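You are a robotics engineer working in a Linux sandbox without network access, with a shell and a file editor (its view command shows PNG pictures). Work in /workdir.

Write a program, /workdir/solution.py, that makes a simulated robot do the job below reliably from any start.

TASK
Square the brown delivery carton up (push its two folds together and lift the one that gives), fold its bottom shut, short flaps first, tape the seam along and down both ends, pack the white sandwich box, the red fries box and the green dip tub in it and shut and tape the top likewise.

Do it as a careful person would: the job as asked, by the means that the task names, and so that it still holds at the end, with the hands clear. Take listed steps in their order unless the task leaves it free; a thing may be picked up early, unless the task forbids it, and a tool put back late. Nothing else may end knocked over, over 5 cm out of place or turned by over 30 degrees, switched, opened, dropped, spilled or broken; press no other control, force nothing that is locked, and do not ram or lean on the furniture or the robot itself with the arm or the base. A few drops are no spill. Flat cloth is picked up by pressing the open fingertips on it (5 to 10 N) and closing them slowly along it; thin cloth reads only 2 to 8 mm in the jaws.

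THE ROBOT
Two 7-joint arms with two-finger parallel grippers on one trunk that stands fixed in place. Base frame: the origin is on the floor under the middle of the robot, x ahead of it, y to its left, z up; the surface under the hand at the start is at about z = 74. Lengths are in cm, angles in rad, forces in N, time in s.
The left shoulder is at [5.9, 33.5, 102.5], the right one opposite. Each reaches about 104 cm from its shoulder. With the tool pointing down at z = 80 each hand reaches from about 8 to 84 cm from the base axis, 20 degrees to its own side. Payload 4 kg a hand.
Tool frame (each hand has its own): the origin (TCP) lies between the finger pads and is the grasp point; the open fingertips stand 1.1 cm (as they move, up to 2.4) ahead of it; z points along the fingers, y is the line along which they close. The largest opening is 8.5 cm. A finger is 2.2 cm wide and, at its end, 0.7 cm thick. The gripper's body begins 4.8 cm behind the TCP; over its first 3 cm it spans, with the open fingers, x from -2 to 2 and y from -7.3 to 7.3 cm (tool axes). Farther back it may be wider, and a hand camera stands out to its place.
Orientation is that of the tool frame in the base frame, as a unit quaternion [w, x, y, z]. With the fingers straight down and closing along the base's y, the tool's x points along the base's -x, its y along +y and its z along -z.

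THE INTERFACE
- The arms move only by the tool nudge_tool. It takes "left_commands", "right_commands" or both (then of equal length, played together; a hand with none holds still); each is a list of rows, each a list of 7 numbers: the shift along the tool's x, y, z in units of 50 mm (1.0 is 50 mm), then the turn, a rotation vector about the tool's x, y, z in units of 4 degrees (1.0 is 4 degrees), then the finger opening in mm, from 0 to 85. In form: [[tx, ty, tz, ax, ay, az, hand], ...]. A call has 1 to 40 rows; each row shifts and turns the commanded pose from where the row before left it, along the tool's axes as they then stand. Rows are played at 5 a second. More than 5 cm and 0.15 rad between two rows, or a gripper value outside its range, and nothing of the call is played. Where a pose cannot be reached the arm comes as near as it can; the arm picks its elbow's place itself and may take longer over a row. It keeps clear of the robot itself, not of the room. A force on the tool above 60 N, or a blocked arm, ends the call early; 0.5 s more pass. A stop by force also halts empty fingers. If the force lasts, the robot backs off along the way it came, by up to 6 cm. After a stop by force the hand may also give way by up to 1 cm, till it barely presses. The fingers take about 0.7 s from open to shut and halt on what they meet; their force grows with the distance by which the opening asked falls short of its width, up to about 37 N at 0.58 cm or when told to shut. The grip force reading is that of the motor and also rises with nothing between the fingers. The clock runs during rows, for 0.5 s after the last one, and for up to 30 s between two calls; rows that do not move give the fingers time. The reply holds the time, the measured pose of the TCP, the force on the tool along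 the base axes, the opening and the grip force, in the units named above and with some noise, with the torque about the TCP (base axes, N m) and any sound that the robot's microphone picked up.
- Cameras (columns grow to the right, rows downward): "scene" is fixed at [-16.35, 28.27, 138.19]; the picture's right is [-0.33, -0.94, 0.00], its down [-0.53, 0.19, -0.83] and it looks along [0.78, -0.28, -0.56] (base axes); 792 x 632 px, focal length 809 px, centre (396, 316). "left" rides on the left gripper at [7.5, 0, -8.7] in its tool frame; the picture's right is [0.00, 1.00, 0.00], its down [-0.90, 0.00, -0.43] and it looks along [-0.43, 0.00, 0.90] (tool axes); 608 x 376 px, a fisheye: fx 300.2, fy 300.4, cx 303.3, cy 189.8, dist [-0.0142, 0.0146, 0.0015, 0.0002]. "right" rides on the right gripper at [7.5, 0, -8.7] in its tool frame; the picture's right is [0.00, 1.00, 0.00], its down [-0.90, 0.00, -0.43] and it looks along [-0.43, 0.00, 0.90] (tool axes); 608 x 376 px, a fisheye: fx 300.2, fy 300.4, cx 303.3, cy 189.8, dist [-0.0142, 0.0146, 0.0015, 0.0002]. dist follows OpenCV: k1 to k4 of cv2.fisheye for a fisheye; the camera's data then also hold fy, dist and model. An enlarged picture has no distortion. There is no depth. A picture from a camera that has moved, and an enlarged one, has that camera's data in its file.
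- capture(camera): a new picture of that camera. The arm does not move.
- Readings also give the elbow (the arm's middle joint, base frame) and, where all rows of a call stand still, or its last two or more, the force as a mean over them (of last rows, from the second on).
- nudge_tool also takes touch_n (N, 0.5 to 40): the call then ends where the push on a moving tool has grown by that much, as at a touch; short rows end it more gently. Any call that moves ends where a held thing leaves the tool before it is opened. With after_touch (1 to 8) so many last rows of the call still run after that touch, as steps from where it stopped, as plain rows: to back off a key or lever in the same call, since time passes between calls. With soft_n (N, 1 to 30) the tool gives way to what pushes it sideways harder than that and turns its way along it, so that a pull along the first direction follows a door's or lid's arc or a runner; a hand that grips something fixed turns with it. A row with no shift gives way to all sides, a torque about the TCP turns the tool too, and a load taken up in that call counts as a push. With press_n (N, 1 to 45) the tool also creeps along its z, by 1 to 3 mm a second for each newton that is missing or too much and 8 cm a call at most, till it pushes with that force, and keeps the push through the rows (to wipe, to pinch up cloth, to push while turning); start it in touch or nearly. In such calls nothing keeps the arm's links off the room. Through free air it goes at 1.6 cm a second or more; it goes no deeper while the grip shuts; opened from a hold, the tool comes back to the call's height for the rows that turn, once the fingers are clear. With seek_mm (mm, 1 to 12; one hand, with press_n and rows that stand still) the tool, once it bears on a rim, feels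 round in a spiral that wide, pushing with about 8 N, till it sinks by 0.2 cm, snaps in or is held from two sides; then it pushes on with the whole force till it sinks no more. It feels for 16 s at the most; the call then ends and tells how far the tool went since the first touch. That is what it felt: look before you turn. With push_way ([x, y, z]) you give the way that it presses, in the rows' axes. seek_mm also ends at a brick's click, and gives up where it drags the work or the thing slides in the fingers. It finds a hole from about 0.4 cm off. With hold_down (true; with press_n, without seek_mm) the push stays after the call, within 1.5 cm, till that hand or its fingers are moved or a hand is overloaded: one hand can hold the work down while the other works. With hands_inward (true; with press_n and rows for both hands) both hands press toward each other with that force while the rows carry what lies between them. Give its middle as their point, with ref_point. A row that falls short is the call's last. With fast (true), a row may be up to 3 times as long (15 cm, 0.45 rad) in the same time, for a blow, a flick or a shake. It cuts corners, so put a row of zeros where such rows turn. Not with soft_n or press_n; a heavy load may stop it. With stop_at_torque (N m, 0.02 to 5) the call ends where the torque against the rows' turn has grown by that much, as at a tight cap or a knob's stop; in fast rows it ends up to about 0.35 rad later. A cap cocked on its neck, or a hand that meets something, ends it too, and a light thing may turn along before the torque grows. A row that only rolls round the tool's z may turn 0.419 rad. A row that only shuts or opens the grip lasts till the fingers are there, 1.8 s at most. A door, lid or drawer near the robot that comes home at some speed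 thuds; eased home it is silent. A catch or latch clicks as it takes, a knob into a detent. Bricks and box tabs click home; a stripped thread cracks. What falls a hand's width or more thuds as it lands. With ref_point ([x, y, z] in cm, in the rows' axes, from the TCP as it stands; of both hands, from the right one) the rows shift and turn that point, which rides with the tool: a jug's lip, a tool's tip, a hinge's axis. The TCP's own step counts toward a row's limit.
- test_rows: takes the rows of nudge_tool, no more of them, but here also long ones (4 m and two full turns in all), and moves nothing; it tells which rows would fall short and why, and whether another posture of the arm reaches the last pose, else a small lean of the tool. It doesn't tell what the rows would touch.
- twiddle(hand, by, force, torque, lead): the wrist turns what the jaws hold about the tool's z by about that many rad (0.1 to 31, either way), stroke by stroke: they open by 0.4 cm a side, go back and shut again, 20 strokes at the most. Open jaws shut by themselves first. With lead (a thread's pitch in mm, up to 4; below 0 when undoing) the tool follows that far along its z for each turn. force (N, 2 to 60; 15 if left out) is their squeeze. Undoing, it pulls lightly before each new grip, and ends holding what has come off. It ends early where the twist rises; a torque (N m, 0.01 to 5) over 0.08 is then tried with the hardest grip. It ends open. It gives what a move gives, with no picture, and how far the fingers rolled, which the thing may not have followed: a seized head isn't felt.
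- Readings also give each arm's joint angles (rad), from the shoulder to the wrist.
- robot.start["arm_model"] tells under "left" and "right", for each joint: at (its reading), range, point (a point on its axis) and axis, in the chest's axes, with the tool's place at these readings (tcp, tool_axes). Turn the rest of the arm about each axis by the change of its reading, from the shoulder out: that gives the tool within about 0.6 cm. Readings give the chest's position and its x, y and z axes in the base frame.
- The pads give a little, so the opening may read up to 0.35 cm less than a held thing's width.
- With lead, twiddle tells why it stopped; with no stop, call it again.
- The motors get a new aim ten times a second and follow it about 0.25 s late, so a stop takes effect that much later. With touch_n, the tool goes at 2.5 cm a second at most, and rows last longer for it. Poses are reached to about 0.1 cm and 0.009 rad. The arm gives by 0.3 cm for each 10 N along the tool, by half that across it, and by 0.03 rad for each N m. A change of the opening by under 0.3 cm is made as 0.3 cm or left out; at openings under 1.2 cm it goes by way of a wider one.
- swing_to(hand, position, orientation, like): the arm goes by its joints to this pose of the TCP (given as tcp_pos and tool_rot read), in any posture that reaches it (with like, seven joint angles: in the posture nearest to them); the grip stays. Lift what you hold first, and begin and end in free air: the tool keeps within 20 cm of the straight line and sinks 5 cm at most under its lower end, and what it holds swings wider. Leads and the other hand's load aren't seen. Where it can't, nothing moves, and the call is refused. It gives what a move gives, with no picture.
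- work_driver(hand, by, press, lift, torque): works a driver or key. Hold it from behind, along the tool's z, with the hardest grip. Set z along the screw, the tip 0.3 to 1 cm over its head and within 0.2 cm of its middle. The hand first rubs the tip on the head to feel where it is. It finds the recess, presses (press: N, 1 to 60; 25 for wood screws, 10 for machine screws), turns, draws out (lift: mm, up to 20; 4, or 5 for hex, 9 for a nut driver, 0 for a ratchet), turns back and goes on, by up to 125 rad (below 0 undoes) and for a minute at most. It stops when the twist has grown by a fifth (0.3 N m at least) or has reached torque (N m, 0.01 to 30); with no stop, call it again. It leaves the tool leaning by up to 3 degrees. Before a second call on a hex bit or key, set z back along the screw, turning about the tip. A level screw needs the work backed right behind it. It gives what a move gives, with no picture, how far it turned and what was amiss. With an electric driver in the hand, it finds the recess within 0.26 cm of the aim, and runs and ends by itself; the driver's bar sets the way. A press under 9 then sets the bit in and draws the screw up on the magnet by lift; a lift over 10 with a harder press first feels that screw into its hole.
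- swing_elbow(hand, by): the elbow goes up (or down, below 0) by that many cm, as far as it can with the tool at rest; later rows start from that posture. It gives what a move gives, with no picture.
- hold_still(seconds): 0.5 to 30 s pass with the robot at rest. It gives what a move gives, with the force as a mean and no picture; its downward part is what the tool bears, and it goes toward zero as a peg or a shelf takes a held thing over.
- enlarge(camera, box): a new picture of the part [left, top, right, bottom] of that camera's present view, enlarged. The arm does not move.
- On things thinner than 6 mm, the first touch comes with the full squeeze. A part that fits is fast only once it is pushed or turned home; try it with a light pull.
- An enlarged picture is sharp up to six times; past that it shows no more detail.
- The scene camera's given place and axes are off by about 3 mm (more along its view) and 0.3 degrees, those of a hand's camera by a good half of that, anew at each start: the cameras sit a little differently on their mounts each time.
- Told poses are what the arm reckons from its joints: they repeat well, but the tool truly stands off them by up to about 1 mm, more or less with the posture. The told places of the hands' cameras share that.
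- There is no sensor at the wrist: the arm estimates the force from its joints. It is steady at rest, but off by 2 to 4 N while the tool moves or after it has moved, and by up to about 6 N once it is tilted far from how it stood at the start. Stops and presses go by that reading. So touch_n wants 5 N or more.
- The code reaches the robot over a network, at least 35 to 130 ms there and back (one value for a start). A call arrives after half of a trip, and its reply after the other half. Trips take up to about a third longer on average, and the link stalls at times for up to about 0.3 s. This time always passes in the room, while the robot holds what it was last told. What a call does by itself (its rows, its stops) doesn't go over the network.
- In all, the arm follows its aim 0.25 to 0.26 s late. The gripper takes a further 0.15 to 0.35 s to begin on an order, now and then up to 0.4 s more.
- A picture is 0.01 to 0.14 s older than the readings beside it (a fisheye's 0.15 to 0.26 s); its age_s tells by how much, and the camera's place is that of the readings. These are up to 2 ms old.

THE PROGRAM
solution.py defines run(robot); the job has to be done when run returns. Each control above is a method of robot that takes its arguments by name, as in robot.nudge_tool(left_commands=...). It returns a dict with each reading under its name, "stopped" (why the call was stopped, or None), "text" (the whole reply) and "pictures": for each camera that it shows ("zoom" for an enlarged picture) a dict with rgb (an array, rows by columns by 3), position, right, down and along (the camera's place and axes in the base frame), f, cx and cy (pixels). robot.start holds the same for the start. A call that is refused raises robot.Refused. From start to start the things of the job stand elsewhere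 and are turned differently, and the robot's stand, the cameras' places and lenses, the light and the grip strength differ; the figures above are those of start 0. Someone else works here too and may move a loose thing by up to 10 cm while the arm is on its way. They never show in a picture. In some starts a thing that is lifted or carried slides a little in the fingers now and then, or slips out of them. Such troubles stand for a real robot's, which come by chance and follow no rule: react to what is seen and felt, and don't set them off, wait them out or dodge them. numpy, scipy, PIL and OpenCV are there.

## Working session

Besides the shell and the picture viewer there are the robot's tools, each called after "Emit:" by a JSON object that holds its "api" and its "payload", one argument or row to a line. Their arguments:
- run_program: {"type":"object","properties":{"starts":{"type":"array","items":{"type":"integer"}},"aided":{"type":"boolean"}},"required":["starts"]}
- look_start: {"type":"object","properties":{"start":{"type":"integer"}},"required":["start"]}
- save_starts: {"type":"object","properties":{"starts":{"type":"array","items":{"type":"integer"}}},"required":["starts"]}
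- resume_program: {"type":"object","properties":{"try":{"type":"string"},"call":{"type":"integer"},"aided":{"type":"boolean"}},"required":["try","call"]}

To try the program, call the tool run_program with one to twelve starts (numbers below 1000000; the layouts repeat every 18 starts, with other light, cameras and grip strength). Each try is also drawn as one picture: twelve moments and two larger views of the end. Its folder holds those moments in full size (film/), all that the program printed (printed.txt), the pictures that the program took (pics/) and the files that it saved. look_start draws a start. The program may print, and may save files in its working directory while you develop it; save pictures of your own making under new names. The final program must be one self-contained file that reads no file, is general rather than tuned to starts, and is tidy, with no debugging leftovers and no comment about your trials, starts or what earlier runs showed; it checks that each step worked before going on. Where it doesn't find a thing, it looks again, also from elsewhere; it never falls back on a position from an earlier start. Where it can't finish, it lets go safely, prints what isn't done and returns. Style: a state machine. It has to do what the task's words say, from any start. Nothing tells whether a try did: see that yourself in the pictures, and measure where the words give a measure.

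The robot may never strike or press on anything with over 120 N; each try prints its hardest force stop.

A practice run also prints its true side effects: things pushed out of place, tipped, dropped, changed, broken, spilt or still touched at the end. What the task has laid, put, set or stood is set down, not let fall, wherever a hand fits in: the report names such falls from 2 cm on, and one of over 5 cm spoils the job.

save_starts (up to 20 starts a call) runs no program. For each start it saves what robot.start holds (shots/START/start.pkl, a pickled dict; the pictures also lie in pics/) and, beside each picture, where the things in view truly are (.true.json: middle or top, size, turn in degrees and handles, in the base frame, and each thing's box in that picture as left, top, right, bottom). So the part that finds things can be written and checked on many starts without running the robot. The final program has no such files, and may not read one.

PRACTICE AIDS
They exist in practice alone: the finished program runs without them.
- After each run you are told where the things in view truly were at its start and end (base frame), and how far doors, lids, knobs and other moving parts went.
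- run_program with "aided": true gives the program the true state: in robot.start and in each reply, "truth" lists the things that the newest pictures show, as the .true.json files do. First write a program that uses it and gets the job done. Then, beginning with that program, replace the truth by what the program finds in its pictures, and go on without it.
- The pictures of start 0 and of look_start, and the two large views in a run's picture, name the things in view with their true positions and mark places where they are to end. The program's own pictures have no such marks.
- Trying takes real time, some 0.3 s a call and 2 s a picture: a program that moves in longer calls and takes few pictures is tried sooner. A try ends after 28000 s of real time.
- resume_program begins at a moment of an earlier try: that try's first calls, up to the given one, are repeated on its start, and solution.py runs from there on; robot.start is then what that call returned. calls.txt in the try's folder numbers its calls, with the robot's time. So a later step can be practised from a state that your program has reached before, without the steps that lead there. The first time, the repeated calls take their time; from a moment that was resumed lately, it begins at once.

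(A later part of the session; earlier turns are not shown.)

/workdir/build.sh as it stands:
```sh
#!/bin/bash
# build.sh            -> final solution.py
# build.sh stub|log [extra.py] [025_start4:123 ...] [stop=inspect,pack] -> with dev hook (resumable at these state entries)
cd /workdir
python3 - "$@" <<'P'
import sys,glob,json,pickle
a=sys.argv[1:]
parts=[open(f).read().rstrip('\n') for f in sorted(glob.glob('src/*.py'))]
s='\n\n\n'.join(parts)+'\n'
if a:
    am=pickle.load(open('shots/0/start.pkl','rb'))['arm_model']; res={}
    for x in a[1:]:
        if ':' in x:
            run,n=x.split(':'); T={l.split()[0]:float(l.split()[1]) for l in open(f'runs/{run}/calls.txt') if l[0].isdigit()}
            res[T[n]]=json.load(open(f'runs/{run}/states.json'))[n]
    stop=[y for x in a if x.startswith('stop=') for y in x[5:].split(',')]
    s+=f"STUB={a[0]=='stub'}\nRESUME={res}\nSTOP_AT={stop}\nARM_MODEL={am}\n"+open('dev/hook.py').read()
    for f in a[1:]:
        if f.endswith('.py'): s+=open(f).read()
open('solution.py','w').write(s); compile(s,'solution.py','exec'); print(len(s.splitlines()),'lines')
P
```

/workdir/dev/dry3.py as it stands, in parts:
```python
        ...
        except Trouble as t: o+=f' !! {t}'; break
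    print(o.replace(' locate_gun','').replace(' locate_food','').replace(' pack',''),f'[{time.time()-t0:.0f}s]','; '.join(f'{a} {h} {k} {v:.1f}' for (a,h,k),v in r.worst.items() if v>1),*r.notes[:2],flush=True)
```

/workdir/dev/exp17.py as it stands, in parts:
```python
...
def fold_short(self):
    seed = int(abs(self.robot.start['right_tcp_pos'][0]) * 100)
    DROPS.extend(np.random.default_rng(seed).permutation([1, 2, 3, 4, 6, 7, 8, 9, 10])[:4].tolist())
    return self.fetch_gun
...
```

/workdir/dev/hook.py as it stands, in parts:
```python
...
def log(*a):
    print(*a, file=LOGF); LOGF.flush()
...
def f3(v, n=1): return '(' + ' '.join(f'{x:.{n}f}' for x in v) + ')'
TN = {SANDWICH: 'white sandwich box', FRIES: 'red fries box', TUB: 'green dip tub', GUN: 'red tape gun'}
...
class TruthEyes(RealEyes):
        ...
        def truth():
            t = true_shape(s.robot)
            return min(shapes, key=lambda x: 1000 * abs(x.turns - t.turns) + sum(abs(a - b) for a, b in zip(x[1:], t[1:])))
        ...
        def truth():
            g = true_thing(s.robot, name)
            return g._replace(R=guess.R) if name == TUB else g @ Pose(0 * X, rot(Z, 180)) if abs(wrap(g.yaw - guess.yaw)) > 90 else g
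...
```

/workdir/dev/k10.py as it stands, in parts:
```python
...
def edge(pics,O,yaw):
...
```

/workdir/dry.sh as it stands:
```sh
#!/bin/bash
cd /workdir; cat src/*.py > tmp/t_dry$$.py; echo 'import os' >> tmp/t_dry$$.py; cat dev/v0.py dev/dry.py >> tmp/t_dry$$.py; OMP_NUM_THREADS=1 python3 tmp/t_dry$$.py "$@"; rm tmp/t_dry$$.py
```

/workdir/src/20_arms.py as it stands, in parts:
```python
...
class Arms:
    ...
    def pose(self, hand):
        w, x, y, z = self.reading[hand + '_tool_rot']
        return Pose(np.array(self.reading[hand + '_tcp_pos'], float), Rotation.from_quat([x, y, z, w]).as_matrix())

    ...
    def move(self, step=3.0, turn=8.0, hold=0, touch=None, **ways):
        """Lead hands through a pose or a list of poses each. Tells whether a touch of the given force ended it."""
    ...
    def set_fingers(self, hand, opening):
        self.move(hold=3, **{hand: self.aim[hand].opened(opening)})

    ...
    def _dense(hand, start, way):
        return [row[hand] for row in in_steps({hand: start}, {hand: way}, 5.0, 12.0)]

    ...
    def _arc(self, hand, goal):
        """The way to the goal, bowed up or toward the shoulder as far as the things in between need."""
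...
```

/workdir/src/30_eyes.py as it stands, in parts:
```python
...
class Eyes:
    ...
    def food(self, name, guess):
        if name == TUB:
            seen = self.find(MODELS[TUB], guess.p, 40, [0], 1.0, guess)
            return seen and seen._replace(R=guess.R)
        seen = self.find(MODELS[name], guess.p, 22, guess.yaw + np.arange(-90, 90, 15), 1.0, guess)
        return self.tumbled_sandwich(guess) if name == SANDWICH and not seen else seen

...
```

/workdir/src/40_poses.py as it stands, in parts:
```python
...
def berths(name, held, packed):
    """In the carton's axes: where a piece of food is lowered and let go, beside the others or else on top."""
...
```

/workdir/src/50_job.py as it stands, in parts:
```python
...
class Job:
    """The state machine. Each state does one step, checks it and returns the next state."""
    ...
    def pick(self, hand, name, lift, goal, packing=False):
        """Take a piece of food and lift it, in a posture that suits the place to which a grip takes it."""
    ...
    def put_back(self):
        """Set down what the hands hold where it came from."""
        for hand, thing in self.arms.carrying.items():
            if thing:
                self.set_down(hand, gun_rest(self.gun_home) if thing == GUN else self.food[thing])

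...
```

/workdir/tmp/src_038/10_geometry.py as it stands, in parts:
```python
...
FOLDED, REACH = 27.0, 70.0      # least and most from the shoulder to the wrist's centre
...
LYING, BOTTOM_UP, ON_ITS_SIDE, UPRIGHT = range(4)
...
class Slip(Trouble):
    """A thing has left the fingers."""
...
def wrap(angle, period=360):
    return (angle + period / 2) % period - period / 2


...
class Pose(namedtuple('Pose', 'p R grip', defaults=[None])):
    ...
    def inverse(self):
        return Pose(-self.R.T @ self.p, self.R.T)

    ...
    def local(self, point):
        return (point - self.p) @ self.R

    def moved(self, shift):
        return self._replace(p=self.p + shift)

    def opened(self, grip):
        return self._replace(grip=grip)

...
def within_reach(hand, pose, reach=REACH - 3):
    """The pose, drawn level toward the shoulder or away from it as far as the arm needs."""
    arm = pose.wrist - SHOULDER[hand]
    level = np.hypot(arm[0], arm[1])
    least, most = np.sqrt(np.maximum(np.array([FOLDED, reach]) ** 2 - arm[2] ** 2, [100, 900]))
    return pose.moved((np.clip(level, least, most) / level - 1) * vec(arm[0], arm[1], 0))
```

```bash
cd /workdir && cat src/10_geometry.py src/20_arms.py
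```

```text
"""Square a flat carton, tape its bottom, turn it over, pack it and tape its top.

Lengths are in cm, angles in degrees, finger openings in mm. The carton's own axes are x along its
length (to the robot's right), y away from the robot and z up from the table.
"""
import re
from collections import Counter, namedtuple
from functools import lru_cache
from itertools import count, product

import cv2
import numpy as np
from scipy.spatial.transform import Rotation

X, Y, Z = np.eye(3)
HANDS = ('left', 'right')
SIDE = {'left': -1, 'right': 1}
SHOULDER = {'left': np.array([5.9, 33.5, 102.5]), 'right': np.array([5.9, -33.5, 102.5])}
TABLE = 74.0
WRIST = 31.0                    # from the TCP back to the wrist's centre
FOLDED, REACH = 27.0, 70.0      # least and most from the shoulder to the wrist's centre
LADEN = 66.0                    # the most at which the arm lifts the tape gun

HALF_LENGTH, HALF_WIDTH = 12.4, 8.9     # the carton, outside
HALF_WALL, FLAP = 5.05, 8.5
MIDDLE = (8.9, 13.6, 8.9, 5.3)  # height of the walls' middle after 0 to 3 quarter turns
LYING, BOTTOM_UP, ON_ITS_SIDE, UPRIGHT = range(4)
FLOOR = 0.8                     # of the carton, inside
BOARD = 1.2                     # thickness of the board under the food
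FLAT = 2                        # angle between the walls of the flat carton

CARTON, GUN, SANDWICH, FRIES, TUB = 'carton', 'tape gun', 'sandwich box', 'fries box', 'dip tub'
SIZE = {SANDWICH: (13.5, 5.6, 4.3), FRIES: (10.5, 5.4, 4.0), TUB: (5.2, 5.2, 3.8)}
# Berths in the carton, best first: x when lowered and when let go. The fries box shoves the sandwich box aside.
STOWAGE = {SANDWICH: [(-4.2, -4.2)], FRIES: [(4.2, -0.3), (-4.2, -4.2)], TUB: [(6.8, 6.8)]}

# The tape gun as it lies: origin at the roll's middle, x from the handle to the nose, z up.
GUN_HEIGHT, HANDLE = 3.0, 2.2
GUN_GRIP, GUN_END = np.array([-9.3, -2.8, 0.0]), np.array([-16.5, -2.8, 0.0])
ROLLER = np.array([10.5, -6.0, 0.0])
TAIL = 4.6                      # how far the roller goes down the carton's ends


# The carton's quarter turns, the angle between its walls, and how far its upper flaps are folded in.
Shape = namedtuple('Shape', 'turns shear short near far', defaults=[90, 0, 0, 0])


class Trouble(Exception):
    """A step did not work."""


class Slip(Trouble):
    """A thing has left the fingers."""

    def __init__(self, thing, place):
        super().__init__(f'the {thing} slipped out of the fingers')
        self.thing, self.place = thing, place


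class OutOfReach(Trouble):
    """An arm fell short of its way."""


# ---------------------------------------------------------------------------------------- geometry

def vec(x, y, z):
    return np.array([x, y, z], float)


def unit(v):
    return v / np.linalg.norm(v)


def cos_sin(angle):
    return np.cos(np.radians(angle)), np.sin(np.radians(angle))


def heading(v):
    return np.degrees(np.arctan2(v[1], v[0]))


def wrap(angle, period=360):
    return (angle + period / 2) % period - period / 2


def rot(axis, angle):
    return Rotation.from_rotvec(unit(axis) * np.radians(angle)).as_matrix()


def turn_between(first, second):
    """Rotation vector (rad), in the axes of the first orientation, that leads to the second."""
    return Rotation.from_matrix(first.T @ second).as_rotvec()


def aimed(along, camera):
    """Tool axes with the fingers along one direction and the camera toward another."""
    z = unit(along)
    x = unit(camera - (camera @ z) * z)
    return np.column_stack([x, np.cross(z, x), z])


def excess(value):
    return np.maximum(value, 0)


def outside(points, half_x, half_y):
    """Distance of points, given in a rectangle's axes, from its outline; below 0 inside."""
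    dx, dy = np.abs(points[..., 0]) - half_x, np.abs(points[..., 1]) - half_y
    return np.hypot(excess(dx), excess(dy)) + np.minimum(np.maximum(dx, dy), 0)


class Pose(namedtuple('Pose', 'p R grip', defaults=[None])):
    """A place and axes, with the finger opening if they are a tool's."""

    @staticmethod
    def on_table(x, y, yaw, height=0.0):
        return Pose(vec(x, y, TABLE + height), rot(Z, yaw))

    @property
    def yaw(self):
        return heading(self.R[:, 0])

    @property
    def wrist(self):
        return self.p - WRIST * self.R[:, 2]

    def __matmul__(self, other):
        return Pose(self.point(other.p), self.R @ other.R, other.grip)

    def inverse(self):
        return Pose(-self.R.T @ self.p, self.R.T)

    def point(self, local):
        return self.p + np.asarray(local) @ self.R.T

    def local(self, point):
        return (point - self.p) @ self.R

    def moved(self, shift):
        return self._replace(p=self.p + shift)

    def opened(self, grip):
        return self._replace(grip=grip)

    def toward(self, other, share):
        turn = Rotation.from_rotvec(share * turn_between(self.R, other.R)).as_matrix()
        return Pose(self.p + share * (other.p - self.p), self.R @ turn, other.grip)

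    def gap(self, other):
        """Distance and angle to another pose."""
        return np.linalg.norm(other.p - self.p), np.degrees(np.linalg.norm(turn_between(self.R, other.R)))


def stretch(hand, pose):
    return np.linalg.norm(pose.wrist - SHOULDER[hand])


def within_reach(hand, pose, reach=REACH - 3):
    """The pose, drawn level toward the shoulder or away from it as far as the arm needs."""
    arm = pose.wrist - SHOULDER[hand]
    level = np.hypot(arm[0], arm[1])
    least, most = np.sqrt(np.maximum(np.array([FOLDED, reach]) ** 2 - arm[2] ** 2, [100, 900]))
    return pose.moved((np.clip(level, least, most) / level - 1) * vec(arm[0], arm[1], 0))
# -------------------------------------------------------------------------------------------- arms

def chain(*links):
    """Rows of centre and radius of the balls that cover rods, each given by its ends and its radius."""
    return np.array([[*centre, radius] for a, b, radius in links
                     for centre in np.linspace(a, b, 2 + int(1.3 * np.linalg.norm(b - a) / radius))])


def placed(balls, pose):
    return np.column_stack([pose.point(balls[:, :3]), balls[:, 3]])


@lru_cache(None)
def hand_balls(width):
    """The hand up to the wrist, in the tool's axes."""
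    links = [(-WRIST * Z, -12 * Z, 5.0), (vec(-3, 0, -10), vec(8, 0, -10), 3.0), (vec(5.5, -3, -16), vec(5.5, 3, -16), 3.2)]
    for side in (-1, 1):
        pad, knuckle = vec(0, side * (width / 2 + 0.6), -2), vec(0, side * (4.2 + 0.175 * width), -6)
        links += [(pad + 3.4 * Z, pad, 1.5), (pad - Z, knuckle, 2.2), (knuckle, -9 * Z, 2.6), (pad - Z, -8 * Z, 2.0)]
    return chain(*links)


def forearm_balls(hand, tool):
    """The forearm that goes with a pose of the tool; it rises toward the elbow as far as the arm is bent."""
    arm = SHOULDER[hand] - tool.wrist
    return chain((tool.wrist, tool.wrist + 0.4 * arm + 0.35 * np.sqrt(excess(73 ** 2 - arm @ arm)) * Z, 5.0))


@lru_cache(None)
def thing_balls(name):
    """A thing that is carried, in its own axes."""
    if name == GUN:
        return chain((vec(-18, -2.8, 0), vec(-6, -2.8, 0), 2.5), (0 * X, 0.1 * X, 7.0), (vec(6, -3, 0), ROLLER, 4.0))
    length, width, height = SIZE[name]
    end = vec(max(length / 2 - 2, 0.1), 0, 0)
    return chain((height / 2 * Z - end, height / 2 * Z + end, 4.0))


class Linkage:
    """The joints of one arm, after the model that the robot gives. It takes many postures at once."""

    ELBOW_IN = {'left': -0.7, 'right': 0.4}     # the left elbow leaves room for the arm with the tape gun

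    def __init__(self, start, hand):
        model = {key: np.array(value, float) for key, value in start['arm_model'][hand].items()}
        chest = Pose(np.array(start['chest position'], float), np.array(start['chest axes'], float).T)
        self.hand, self.rest, self.ends = hand, model['at'], model['range'][:, 1] - 0.02
        self.points, self.axes = chest.point(model['point']), model['axis'] @ chest.R.T
        self.tool = chest @ Pose(model['tcp'], Rotation.from_matrix(model['tool_axes'].T).as_matrix())

    def forward(self, joints):
        """The tool's places and axes, and a point on and the way of each joint's axis."""
        place, frame, points, axes = np.zeros((len(joints), 3)), np.tile(np.eye(3), (len(joints), 1, 1)), [], []
        for point, axis, angles in zip(self.points, self.axes, (joints - self.rest).T):
            points.append(place + frame @ point)
            axes.append(frame @ axis)
            frame = frame @ Rotation.from_rotvec(np.outer(angles, axis)).as_matrix()
            place = points[-1] - frame @ point
        return place + frame @ self.tool.p, frame @ self.tool.R, np.stack(points, 1), np.stack(axes, 1)

    def poses(self, joints):
        return [Pose(*pair) for pair in zip(*self.forward(joints)[:2])]

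    def approach(self, joints, goal, rounds):
        """The nearest postures that reach the goal, and by how much they miss it."""
        for _ in range(rounds):
            place, frame, points, axes = self.forward(joints)
            miss = np.hstack([(goal.p - place) / 30, Rotation.from_matrix(goal.R @ frame.swapaxes(1, 2)).as_rotvec()])
            rates = np.dstack([np.cross(axes, place[:, None] - points) / 30, axes])
            step = (rates @ np.linalg.solve(rates.swapaxes(1, 2) @ rates + 0.002 * np.eye(6), miss[..., None]))[..., 0]
            joints = np.clip(joints + step / np.maximum(2.5 * np.abs(step).max(1, keepdims=True), 1), -self.ends, self.ends)
        return joints, np.linalg.norm(miss, axis=1)

    def strain(self, joints, way):
        """How badly the postures suit a way: joints near their ends, a straight wrist, an elbow turned in."""
        worst = np.zeros(len(joints))
        for goal in way:
            joints, miss = self.approach(joints, goal, 3)
            tight = excess(np.array([0.6, 0.3, 0.6, 0.1, 0.7, 0.3, 0.6]) - self.ends + np.abs(joints)).sum(1)
            elbow = excess(joints[:, 2] - self.ELBOW_IN[self.hand]) + excess(-1.3 - joints[:, 2]) + 2 * excess(joints[:, 1] - 1.3)
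            straight = excess(0.35 - np.abs(joints[:, 5]))
            worst = np.maximum(worst, 60 * excess(miss - 0.005) + 4 * tight + 1.5 * elbow + 5 * straight)
        return worst

    def best_posture(self, now, way):
        """The posture at the start of a way that suits it best, and its strain."""
        bearing = SIDE[self.hand] * np.radians(heading(way[0].wrist - SHOULDER[self.hand]))
        seeds = [[bearing + 0.6 * elbow, 0.7, elbow, 1.6, roll, bend, spin] for elbow, roll, bend, spin in
                 product((-1.2, -0.6, 0, 0.6, 1.2), (-1, 1), (-0.9, 0.9), (-2, 0, 2))]
        joints, miss = self.approach(np.array([now, *seeds]), way[0], 25)
        joints = joints[(miss < miss.min() + 0.004)]
        strain = self.strain(joints, way) + 10 * excess(-joints[:, 3])
        best = np.argmin(strain + 0.06 * np.abs(joints - now).max(1))
        return joints[best], strain[best]

    def legs(self, start, end):
        """Postures that cut a swing into pieces in which the tool goes fairly straight."""
        places = self.forward(np.linspace(start, end, 9))[0]
        bow = np.linalg.norm(places - np.linspace(places[0], places[-1], 9), axis=1).max()
        if bow < 14 and places[:, 2].min() > places[[0, -1], 2].min() - 3:
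            return [end]
        return self.legs(start, (start + end) / 2) + self.legs((start + end) / 2, end)


def in_steps(starts, ways, step, turn):
    """The hands' ways as rows of poses, the same number for each hand."""
    rows, last = [], starts
    for index in range(max(map(len, ways.values()))):
        goals = {hand: way[min(index, len(way) - 1)] for hand, way in ways.items()}
        goals = {hand: goal.opened(last[hand].grip) if goal.grip is None else goal for hand, goal in goals.items()}
        need = max(max(np.array(last[hand].gap(goal)) / (step, turn)) for hand, goal in goals.items())
        parts = max(1, int(np.ceil(need - 1e-6)))
        rows += [{hand: last[hand].toward(goal, k / parts) for hand, goal in goals.items()} for k in range(1, parts + 1)]
        last = goals
    return rows


def listed(way):
    return [way] if isinstance(way, Pose) else list(way)


class Arms:
    """Moves the hands through absolute poses and keeps the newest readings."""

    def __init__(self, robot, clearance):
        self.robot, self.clearance = robot, clearance
        self.reading = robot.start
        self.linkage = {hand: Linkage(robot.start, hand) for hand in HANDS}
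        self.aim = {hand: self.pose(hand).opened(min(85.0, 10 * self.width(hand))) for hand in HANDS}
        self.carrying = dict.fromkeys(HANDS)
        self.held = dict.fromkeys(HANDS)    # the tool, in the axes of the thing that it carries
        self.heard = ''

    def pose(self, hand):
        w, x, y, z = self.reading[hand + '_tool_rot']
        return Pose(np.array(self.reading[hand + '_tcp_pos'], float), Rotation.from_quat([x, y, z, w]).as_matrix())

    def joints(self, hand):
        return np.array(self.reading[hand + '_joint angles'], float)

    def force(self, hand):
        return np.array(self.reading[hand + '_ft_force'], float)

    def width(self, hand):
        return self.reading[hand + '_width']

    def lag(self, hand):
        """How far a load keeps the tool from its aim."""
        return self.pose(hand).p - self.aim[hand].p

    def spread(self, box):
        """How far the carton keeps the hands apart."""
        return (self.lag('right') - self.lag('left')) @ box.R[:, 0]

    def squeeze(self, box):
        """The mean force with which the hands push the carton's ends together."""
        return (self.force('right') - self.force('left')) @ box.R[:, 0] / 2

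    def balls(self, hand):
        """Rows of centre and radius of balls that cover an arm."""
        tool, elbow = self.pose(hand), np.array(self.reading[hand + '_elbow'])
        return np.vstack([chain((SHOULDER[hand], elbow, 6.5), (elbow, tool.wrist, 6.0)), placed(hand_balls(self.width(hand)), tool)])

    def load(self, hand):
        """The same for what a hand carries, in the tool's axes."""
        return placed(thing_balls(self.carrying[hand]), self.held[hand].inverse()) if self.carrying[hand] else np.zeros((0, 4))

    def settle(self, *hands):
        """Take the measured poses for the aims."""
        for hand in hands:
            self.aim[hand] = self.pose(hand).opened(self.aim[hand].grip)

    def wait(self, seconds):
        self.reading = self.robot.hold_still(seconds=seconds)

    def move(self, step=3.0, turn=8.0, hold=0, touch=None, **ways):
        """Lead hands through a pose or a list of poses each. Tells whether a touch of the given force ended it."""
        rows = in_steps(self.aim, {hand: listed(way) for hand, way in ways.items()}, step, turn)
        rows += rows[-1:] * hold
        self.heard = ''
        while rows:
            if any(self.aim[hand].gap(goal)[0] > 4.9 or self.aim[hand].gap(goal)[1] > 8.5 for hand, goal in rows[0].items()):
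                rows[:1] = in_steps(self.aim, {hand: [goal] for hand, goal in rows[0].items()}, step, turn)
            played, stop = self._play(rows[:40], **({'touch_n': touch} if touch else {}))
            if stop and 'as was asked' in stop:
                return True
            if stop and 'left the tool' not in stop:
                raise Trouble(f'an arm was stopped: {stop}')
            self._check_loads(stop)
            for hand, goal in rows[played - 1].items():
                distance, angle = self.aim[hand].gap(goal)
                if not stop and (distance > 1.5 or angle > 6):
                    raise OutOfReach(f'the {hand} arm does not get there')
            rows = rows[played:]
        return False

    def shift(self, step=3.0, **shifts):
        self.move(step=step, **{hand: self.aim[hand].moved(shift) for hand, shift in shifts.items()})

    def set_fingers(self, hand, opening):
        self.move(hold=3, **{hand: self.aim[hand].opened(opening)})

    def grasp(self, hand, width, squeeze):
        """Shut the fingers on a thing of about that width, by some mm more than it lets them. Tells if it is there."""
        for _ in range(5):
            self.set_fingers(hand, max(0, 10 * width - squeeze))
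            width = self.width(hand)
            if self.gripping(hand):
                return True
        return False

    def gripping(self, hand):
        return self.width(hand) > max(1.0, self.aim[hand].grip / 10 + 0.2)

    def travel(self, **ways):
        """Go through free air to the first pose of each way, into a posture that suits the rest of it."""
        arcs, swings = {}, {}
        for hand, way in ways.items():
            way, linkage, now = listed(way), self.linkage[hand], self.joints(hand)
            arc = self._arc(hand, way[0])
            strain = linkage.strain(now[None], self._dense(hand, self.aim[hand], arc + way[1:]))[0]
            posture, least = linkage.best_posture(now, self._dense(hand, way[0], way)) if strain > 0.5 else (None, 0)
            if strain < least + (3 if self.carrying[hand] else 0.7):
                arcs[hand] = arc
            else:
                swings[hand] = posture
        try:
            if arcs:
                self.move(step=4.0, hold=2, **arcs)
        except OutOfReach:
            for hand in arcs:
                way = listed(ways[hand])
                swings[hand] = self.linkage[hand].best_posture(self.joints(hand), self._dense(hand, way[0], way))[0]
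        for hand, posture in swings.items():
            self._swing(hand, posture, listed(ways[hand])[0])
        self.settle(*ways)

    @staticmethod
    def _dense(hand, start, way):
        return [row[hand] for row in in_steps({hand: start}, {hand: way}, 5.0, 12.0)]

    def _risk(self, hand, poses):
        """How near a hand and its load come to the things and to the other arm at these poses."""
        own, other = np.vstack([hand_balls(self.width(hand)), self.load(hand)]), HANDS[hand == 'left']
        balls = np.vstack([placed(own, pose) for pose in poses])
        others = np.vstack([self.balls(other), placed(self.load(other), self.pose(other))])
        apart = (np.linalg.norm(balls[:, None, :3] - others[:, :3], axis=2) - others[:, 3]).min(1)
        room = np.minimum(self.clearance(balls[:, :3]), apart) - balls[:, 3]
        return np.mean(excess(2.5 - room.reshape(len(poses), -1).min(1)) ** 2)

    def _arc(self, hand, goal):
        """The way to the goal, bowed up or toward the shoulder as far as the things in between need."""
        start, shares = self.aim[hand], np.linspace(0, 1, 13)[1:]
        inward = unit((SHOULDER[hand] - (start.p + goal.p) / 2) * vec(1, 1, 0))
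        bows = [(up, back) for up, back in product((0, 4, 9, 16), (0, 6, 14)) if up + back < 2 * max(start.gap(goal))] or [(0, 0)]

        def arc(up, back):
            way = [start.toward(goal, share).moved(min(1, 4 * share, 4 - 4 * share) * (up * Z + back * inward)) for share in shares]
            return [within_reach(hand, pose, REACH - 1) for pose in way[:-1]] + [goal]

        return arc(*min(bows, key=lambda bow: self._risk(hand, arc(*bow)) + 0.01 * sum(bow)))

    def _swing(self, hand, posture, goal):
        """Go by the joints, with the arm raised or turned aside as far as the things in between need."""
        linkage, now = self.linkage[hand], self.joints(hand)

        def corners(aside, up):
            detour = np.array([aside, -up, 0, 0, 0, 0, 0])
            return [now, now + detour + 0.1 * (posture - now), posture + detour - 0.1 * (posture - now), posture]

        def risk(detour):
            path = np.vstack([np.linspace(a, b, 12) for a, b in zip(corners(*detour), corners(*detour)[1:])])
            return self._risk(hand, linkage.poses(path)) + 0.3 * np.abs(detour).sum() + 9 * excess(np.abs(path) - linkage.ends - 0.02).max()

        detour = min(product((0, -0.25, 0.25, -0.5), (0, 0.15, 0.3, 0.5)), key=risk)
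        stations = corners(*detour) if any(detour) else [now, posture]
        legs = [leg for a, b in zip(stations, stations[1:]) for leg in linkage.legs(a, b)]
        for joints, tool in zip(legs, linkage.poses(np.array(legs))[:-1] + [goal]):
            self._leg(hand, joints, tool)
        self.move(hold=2, **{hand: self.aim[hand].opened(goal.grip)})

    def _leg(self, hand, joints, tool):
        """One swing, in halves if the robot finds no way."""
        x, y, z, w = Rotation.from_matrix(tool.R).as_quat()
        try:
            self.reading = self.robot.swing_to(hand=hand, position=tool.p.tolist(), orientation=[w, x, y, z], like=joints.tolist())
        except self.robot.Refused:
            middle = (self.joints(hand) + joints) / 2
            if np.abs(middle - joints).max() < 0.1:
                raise
            self._leg(hand, middle, self.linkage[hand].poses(middle[None])[0])
            self._leg(hand, joints, tool)
            return
        self.settle(hand)
        self._check_loads(self.reading['stopped'])
        if self.pose(hand).gap(tool)[0] > 1.5:
            raise OutOfReach(f'the {hand} arm does not get there')

    def _check_loads(self, stop):
        for hand, thing in self.carrying.items():
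            if thing and (not self.gripping(hand) or stop and 'left the tool' in stop and hand in stop):
                self.carrying[hand] = None
                raise Slip(thing, self.pose(hand) @ self.held[hand].inverse())

    def _play(self, rows, **order):
        """One call. Tells how many rows were played, and why it was stopped."""
        for hand in rows[0]:
            commands = order[hand + '_commands'] = []
            for last, pose in zip([self.aim[hand]] + [row[hand] for row in rows], (row[hand] for row in rows)):
                turn = turn_between(last.R, pose.R) / np.radians(4)
                commands.append([*map(float, (*last.local(pose.p) / 5, *turn, pose.grip))])
        self.reading = self.robot.nudge_tool(**order)
        text, stop = self.reading['text'], self.reading['stopped']
        self.heard += ' '.join(line for line in text.splitlines() if line.startswith('heard'))
        short = dict(re.findall(r'(left|right) hand out of reach.*?row (\d+)', text))
        played = min(map(int, [*short.values(), *re.findall(r'row (\d+)', stop or '')[:1], len(rows)]))
        self.aim.update(rows[played - 1])
        self.settle(*short)
        if stop:
            self.settle(*(HANDS if 'measured one' in stop else rows[0]))
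        return played, stop
```

```bash
cd /workdir && cat > dev/exp19.py <<'P'

# drop each piece of food along its carry and get it back
DROPS = Counter(); Job.STEPS = 300
RNG = []
_put_in, _locate = Job.put_in, Job.locate_food
def put_in(self):
    name = next(iter(self.food)); arms = self.arms
    if not RNG: RNG.append(np.random.default_rng(int(abs(self.robot.start['right_tcp_pos'][0]) * 100)))
    if DROPS[name] >= 2 or arms.reading['time_s'] > 1000: return _put_in(self)
    self.pick('right', name, 22, lambda held: self.box @ berths(name, held, self.packed)[0], packing=True)
    DROPS[name] += 1
    lowered = berths(name, arms.held['right'], self.packed)[0] @ arms.held['right']
    arc = arms._dense('right', arms.aim['right'], arms._arc('right', within_reach('right', self.box @ lowered.moved(21 * Z), REACH)))
    k = int(RNG[0].integers(0, len(arc) - 3))
    arms.carrying['right'] = None
    try: arms.move(step=4, right=arc[:k] + [p.opened(66) for p in arc[k:k + 3]])
    except Trouble as t: log('T', t)
    arms.set_fingers('right', 66)
    place = arms.pose('right') @ arms.held['right'].inverse()
    log(f'DROP {name} {k}/{len(arc)} at{f3(place.p)} local{f3(self.box.local(place.p))}')
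    self.setbacks.clear()
    raise Slip(name, place)
def lies(self, name):
    t = self.robot.truth.get(TN[name]); c = np.array(t['centre']); seen = self.food.get(name) or self.box @ self.packed[name]
    log(f"LIES {name} {f3(c)} tilt {t['tilt']} z {t['foot_top_z']} local{f3(self.box.local(c)[:2])} {wrap(t['yaw'] - self.box.yaw, 180):.0f} edge {self.bench.edge.local(c)[1]:.0f} fresh {TN[name] in self.robot.fresh} err {f3((seen.p - c)[:2])} {wrap(seen.yaw - t['yaw'], 180):.0f} {'PACKED' if name in self.packed else ''}")
    return c
def locate_food(self):
    name = next(iter(self.food))
    try: return _locate(self)
    except Trouble as t:
        log('MISS', t)
        c = np.array(self.robot.truth[TN[name]]['centre'])
        if c[2] < 70 or self.setbacks['locate_food', UPRIGHT, len(self.food)] >= 1:
            lies(self, name); log('SKIP', name); self.food.pop(name); name = None
            return self.pack if self.food else self.finish
        raise
    finally:
        if name: lies(self, name)
_give_up = Job.give_up
def give_up(self):
    if self.shape.turns == UPRIGHT and self.food:
        name = next(iter(self.food)); lies(self, name); log('GIVEUP', name); self.put_back(); self.food.pop(name); self.setbacks.clear()
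        return self.pack if self.food else self.finish
    return _give_up(self)
_fold_short = Job.fold_short
def fold_short(self):
    if self.shape.turns != UPRIGHT: return _fold_short(self)
    for n in self.packed: lies(self, n)
    return self.finish
Job.put_in, Job.locate_food, Job.give_up, Job.fold_short = put_in, locate_food, give_up, fold_short
P
(./dry.sh 0 1 3 7 > tmp/d0.txt 2>&1 & ./dry.sh 12 13 16 17 > tmp/d1.txt 2>&1; wait); cat tmp/d0.txt tmp/d1.txt | cut -c1-200 | tail -40; ./build.sh log dev/exp19.py
```

```text
== 0  up [36.  5. 12.] 1.9 up [36.  3. 12.] 2.0The carton is packed and taped.
  713s swings 32 102s cpu 20 fold_long l lim 0.1; set_down<return_gun r risk 54.8
== 1  up [39. -9. 12.] 3.2 up [37. -9. 12.] 2.5The carton is packed and taped.
  834s swings 39 135s cpu 22 watch<check_square l swingrisk 1.6; set_down<return_gun r risk 54.8
== 3  draw 18.0 8 up [37.  6. 12.] 2.0 up [36. -0. 12.] 1.8The carton is packed and taped.
  766s swings 35 113s cpu 22 make_room l risk 1.4; square l risk 4.5; fold_long l lim 0.1; set_down<return_gun r risk 54.8
== 7  up [38. -9. 12.] 2.8 up [36. -8. 12.] 1.9The carton is packed and taped.
  827s swings 42 151s cpu 21 square l strain 0.2; square l sing 0.1; watch<check_square l swingrisk 1.7; tape r sing 0.2; return_gun r sing 0.1; set_down<return_gun r risk 54.8
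== 12  up [37. -7. 12.] 2.2 up [36. -9. 12.] 1.7The carton is packed and taped.
  777s swings 37 132s cpu 21 square l strain 1.1; square l sing 0.2; watch<check_square l swingrisk 2.2; fold_long l lim 0.1; fetch_gun r strain 0.2; tape r sing 0.2; return_gun r sing 0.2; set_down<r
== 13  draw 12.0 6 up [35.  6. 12.] 1.1 up [36.  4. 12.] 2.1The carton is packed and taped.
  774s swings 42 146s cpu 19 set_down<return_gun r risk 54.8
== 16  draw 19.0 12 up [35.  7. 12.] 1.2 up [36.  5. 12.] 2.0The carton is packed and taped.
  760s swings 29 111s cpu 22 set_down<return_gun r risk 54.8
== 17  draw 8.0 2 up [36.  5. 12.] 1.9 up [35.  6. 12.] 1.5The carton is packed and taped.
  742s swings 31 110s cpu 20 set_down<return_gun r risk 54.8
2259 lines
```

Emit:
{"api": "run_program", "payload": {
  "starts": [252,255,257,263,250,253,254,259,264,265,266,261],
  "aided": true
}}

```text
start 252: the program ran to its end; ended at 819 s after 401 calls; force stops 0; side effects: order sandwich was dropped, not set down; white sandwich box was let fall 25 cm into its place; picture: runs/039_start252/film.png
truly, at the start (base frame, cm): brown delivery carton middle [59.9, -4.4, 74.2], turned -61.0 degrees; white sandwich box middle [51.8, 20.3, 77.3], turned -159.0 degrees; brown delivery carton inside top [56.0, -6.5, 82.8], turned -61.0 degrees; red fries box middle [48.7, 29.2, 77.2], turned -164.0 degrees; green dip tub middle [45.8, 37.7, 77.1], turned -161.0 degrees; brown delivery carton left bottom flap middle [50.3, -5.7, 74.9], turned to 0.0 degrees (shut 90.0, open 0.0); brown delivery carton front bottom flap middle [51.7, -8.9, 74.2], turned to 0.0 degrees (shut 90.0, open 0.0); brown delivery carton left wall middle [58.2, -1.3, 74.9], turned to 2.0 degrees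 (shut 90.0, open 0.0); black order board middle [48.9, 28.8, 74.6], turned -161.0 degrees; brown delivery carton back bottom flap middle [60.0, -23.8, 75.2], turned to 0.0 degrees (shut 90.0, open 0.0); brown delivery carton back wall middle [68.2, -19.2, 75.2], turned to 178.0 degrees (shut 90.0, open 0.0); brown delivery carton left top flap middle [66.0, 3.1, 74.9], turned to 0.0 degrees (shut 90.0, open 0.0); brown delivery carton front top flap middle [68.1, 0.2, 74.2], turned to 0.0 degrees (shut 90.0, open 0.0); brown delivery carton right bottom flap middle [62.0, -26.6, 74.5], turned to -0.0 degrees (shut 90.0, open 0.0); brown delivery carton right wall middle [69.9, -22.3, 74.5], turned to 2.0 degrees (shut 90.0, open 0.0); brown delivery carton back top flap middle [76.4, -14.6, 75.2], turned to 0.0 degrees (shut 90.0, open 0.0)
truly, at the end (base frame, cm): brown delivery carton middle [71.9, -9.8, 79.2], turned -63.0 degrees; white sandwich box middle [60.9, -7.5, 76.9], turned -162.0 degrees; red fries box middle [64.2, -13.9, 76.4], turned 27.0 degrees; green dip tub middle [66.7, -19.0, 76.6], turned 76.0 degrees; tower sandwich leaflet middle [41.3, 85.1, 118.3], turned -45.0 degrees; brown delivery carton back top flap middle [56.6, -17.8, 88.6], turned to 1.1 degrees (shut 90.0, open 0.0); black order board middle [48.9, 28.8, 74.6], turned -161.0 degrees; brown delivery carton right top flap middle [69.8, -24.6, 88.2], turned to 1.0 degrees (shut 90.0, open 0.0)
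truly, parts that move: brown delivery carton left bottom flap turns from 90 (shut) to 0 (open) degrees: 0 at the start, 0 to 129.2 on the way, 89.8 at the end; brown delivery carton front bottom flap turns from 90 (shut) to 0 (open) degrees: 0 at the start, -0.2 to 90.3 on the way, 90.1 at the end; brown delivery carton left wall turns from 90 (shut) to 0 (open) degrees: 2 at the start, 2 to 135 on the way, 89.8 at the end; brown delivery carton back bottom flap turns from 90 (shut) to 0 (open) degrees: 0 at the start, -0.1 to 90.3 on the way, 90.1 at the end; brown delivery carton back wall turns from 90 (shut) to 0 (open) degrees: 178 at the start, 45 to 178 on the way, 90.2 at the end; brown delivery carton left top flap turns from 90 (shut) to 0 (open) degrees: 0 at the start, 0 to 1.4 on the way, 1.4 at the end; brown delivery carton front top flap turns from 90 (shut) to 0 (open) degrees: 0 at the start, -0.4 to 1.2 on the way, -0.1 at the end; brown delivery carton right bottom flap turns from 90 (shut) to 0 (open) degrees: -0 at the start, -0 to 127.3 on the way, 89.8 at the end
put_in: the sandwich box slipped out of the fingers
put_in: the sandwich box slipped out of the fingers
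put_in: the fries box slipped out of the fingers
put_in: the fries box slipped out of the fingers
put_in: the dip tub slipped out of the fingers
put_in: the dip tub slipped out of the fingers
The carton is packed and taped.

start 255: the program ran to its end; ended at 1163 s after 662 calls; force stops 1, the hardest at 86 N; side effects: order sandwich was dropped, not set down; order fries was dropped, not set down; white sandwich box was let fall 20 cm into its place; red fries box was let fall 11 cm into its place; picture: runs/039_start255/film.png
truly, at the start (base frame, cm): brown delivery carton middle [60.7, 1.3, 74.2], turned -44.0 degrees; white sandwich box middle [46.4, 18.7, 77.3], turned -130.0 degrees; brown delivery carton inside top [57.6, -1.9, 82.8], turned -44.0 degrees; red fries box middle [39.4, 25.1, 77.2], turned -135.0 degrees; green dip tub middle [32.7, 31.2, 77.1], turned -132.0 degrees; black order board middle [39.7, 24.7, 74.6], turned -132.0 degrees; brown delivery carton left bottom flap middle [51.9, -2.7, 74.9], turned to 0.0 degrees (shut 90.0, open 0.0); brown delivery carton front bottom flap middle [54.2, -5.4, 74.2], turned to 0.0 degrees (shut 90.0, open 0.0); brown delivery carton left wall middle [58.2, 3.8, 74.9], turned to 2.0 degrees (shut 90.0, open 0.0); brown delivery carton back bottom flap middle [66.3, -17.3, 75.2], turned to 0.0 degrees (shut 90.0, open 0.0); brown delivery carton left top flap middle [64.5, 10.2, 74.9], turned to 0.0 degrees (shut 90.0, open 0.0); brown delivery carton right bottom flap middle [69.1, -19.4, 74.5], turned to -0.0 degrees (shut 90.0, open 0.0); brown delivery carton back wall middle [72.9, -10.6, 75.2], turned to 178.0 degrees (shut 90.0, open 0.0); brown delivery carton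 front top flap middle [67.3, 8.0, 74.2], turned to 0.0 degrees (shut 90.0, open 0.0); brown delivery carton right wall middle [75.4, -13.0, 74.5], turned to 2.0 degrees (shut 90.0, open 0.0)
truly, at the end (base frame, cm): brown delivery carton middle [95.6, -33.0, 79.2], turned -26.0 degrees; white sandwich box middle [89.1, -35.5, 81.8], turned 63.0 degrees; brown delivery carton inside top [91.8, -40.9, 74.9], turned -26.0 degrees; red fries box middle [71.8, -26.3, 79.2], turned 154.0 degrees; green dip tub middle [32.7, 31.2, 77.1], turned -132.0 degrees; tower sandwich leaflet middle [41.3, 85.1, 118.3], turned -45.0 degrees; black order board middle [39.7, 24.8, 74.6], turned -132.0 degrees
truly, parts that move: brown delivery carton left bottom flap turns from 90 (shut) to 0 (open) degrees: 0 at the start, 0 to 127.5 on the way, 89.7 at the end; brown delivery carton front bottom flap turns from 90 (shut) to 0 (open) degrees: 0 at the start, -0.4 to 90.3 on the way, 89 at the end; brown delivery carton left wall turns from 90 (shut) to 0 (open) degrees: 2 at the start, 2 to 135 on the way, 89.6 at the end; brown delivery carton back bottom flap turns from 90 (shut) to 0 (open) degrees: 0 at the start, 0 to 90.3 on the way, 89.7 at the end; brown delivery carton left top flap turns from 90 (shut) to 0 (open) degrees: 0 at the start, -0.3 to 4.4 on the way, 1.4 at the end; brown delivery carton right bottom flap turns from 90 (shut) to 0 (open) degrees: -0 at the start, -0 to 129.4 on the way, 89.7 at the end; brown delivery carton back wall turns from 90 (shut) to 0 (open) degrees: 178 at the start, 45 to 178 on the way, 90.4 at the end; brown delivery carton front top flap turns from 90 (shut) to 0 (open) degrees: 0 at the start, -0.5 to 1.3 on the way, -0.5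 at the end
put_in: the sandwich box slipped out of the fingers
put_in: an arm was stopped: stopped in row 12 (right hand): the force on the tool passed its limit at 86 N (the readings are from after the stop); the commanded pose is now the measured one
put_in: the sandwich box slipped out of the fingers
put_in: the fries box slipped out of the fingers
put_in: the fries box slipped out of the fingers
pass_on: the left hand has no grip on the fries box where it lies
put_in: the right arm does not get there
pack: the fries box slipped out of the fingers
pack: the left arm does not get there
pack: it found no way there; nothing moved
pack: it found no way there; nothing moved
locate_food: it found no way there; nothing moved
locate_food: it found no way there; nothing moved
locate_food: it found no way there; nothing moved
locate_food: it found no way there; nothing moved
locate_food: it found no way there; nothing moved
pack: it found no way there; nothing moved
back_off: the right arm does not get there
pack: it found no way there; nothing moved
pack: it found no way there; nothing moved
back_off: the right arm does not get there
pack: it found no way there; nothing moved
back_off: the right arm does not get there
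pack: it found no way there; nothing moved
back_off: the right arm does not get there
The carton is packed and taped.

start 257: the program ran to its end; ended at 983 s after 492 calls; force stops 0; side effects: order fries was dropped, not set down; order dip was dropped, not set down; red fries box was let fall 21 cm into its place; green dip tub was let fall 25 cm into its place; picture: runs/039_start257/film.png
truly, at the start (base frame, cm): brown delivery carton middle [60.3, -16.5, 74.2], turned -33.0 degrees; white sandwich box middle [47.6, 7.3, 77.3], turned -112.0 degrees; brown delivery carton inside top [57.9, -20.3, 82.8], turned -33.0 degrees; red fries box middle [38.9, 11.1, 77.2], turned -117.0 degrees; green dip tub middle [30.7, 14.7, 77.1], turned -114.0 degrees; black order board middle [39.4, 10.9, 74.6], turned -114.0 degrees; brown delivery carton left top flap middle [62.3, -7.1, 74.9], turned to 0.0 degrees (shut 90.0, open 0.0); brown delivery carton left bottom flap middle [52.5, -22.2, 74.9], turned to 0.0 degrees (shut 90.0, open 0.0); brown delivery carton front top flap middle [65.4, -8.6, 74.2], turned to 0.0 degrees (shut 90.0, open 0.0); brown delivery carton front bottom flap middle [55.3, -24.4, 74.2], turned to 0.0 degrees (shut 90.0, open 0.0); brown delivery carton left wall middle [57.4, -14.6, 74.9], turned to 2.0 degrees (shut 90.0, open 0.0); brown delivery carton back bottom flap middle [69.5, -33.6, 75.2], turned to 0.0 degrees (shut 90.0, open 0.0); brown delivery carton right bottom flap middle [72.7, -35.2, 74.5], turned to -0.0 degrees (shut 90.0, open 0.0); brown delivery carton back wall middle [74.6, -25.7, 75.2], turned to 178.0 degrees (shut 90.0, open 0.0); carton leaflet middle [93.1, 7.0, 87.3], turned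 -37.0 degrees; brown delivery carton right wall middle [77.6, -27.6, 74.5], turned to 2.0 degrees (shut 90.0, open 0.0)
truly, at the end (base frame, cm): brown delivery carton middle [70.1, -16.4, 79.2], turned -64.0 degrees; white sandwich box middle [60.2, -15.6, 76.9], turned -155.0 degrees; red fries box middle [59.7, -24.8, 79.5], turned 102.0 degrees; green dip tub middle [47.3, -0.5, 77.1], turned -139.0 degrees; tower sandwich leaflet middle [41.3, 78.0, 118.3], turned -45.0 degrees; brown delivery carton back top flap middle [54.6, -24.2, 88.6], turned to 0.1 degrees (shut 90.0, open 0.0); brown delivery carton right top flap middle [67.7, -31.2, 88.2], turned to 0.7 degrees (shut 90.0, open 0.0); roller grill leaflet middle [41.3, 78.0, 87.3], turned -45.0 degrees; brown delivery carton back wall middle [54.6, -24.2, 79.2], turned to 90.2 degrees (shut 90.0, open 0.0); brown delivery carton right wall middle [67.7, -31.2, 79.2], turned to 89.8 degrees (shut 90.0, open 0.0)
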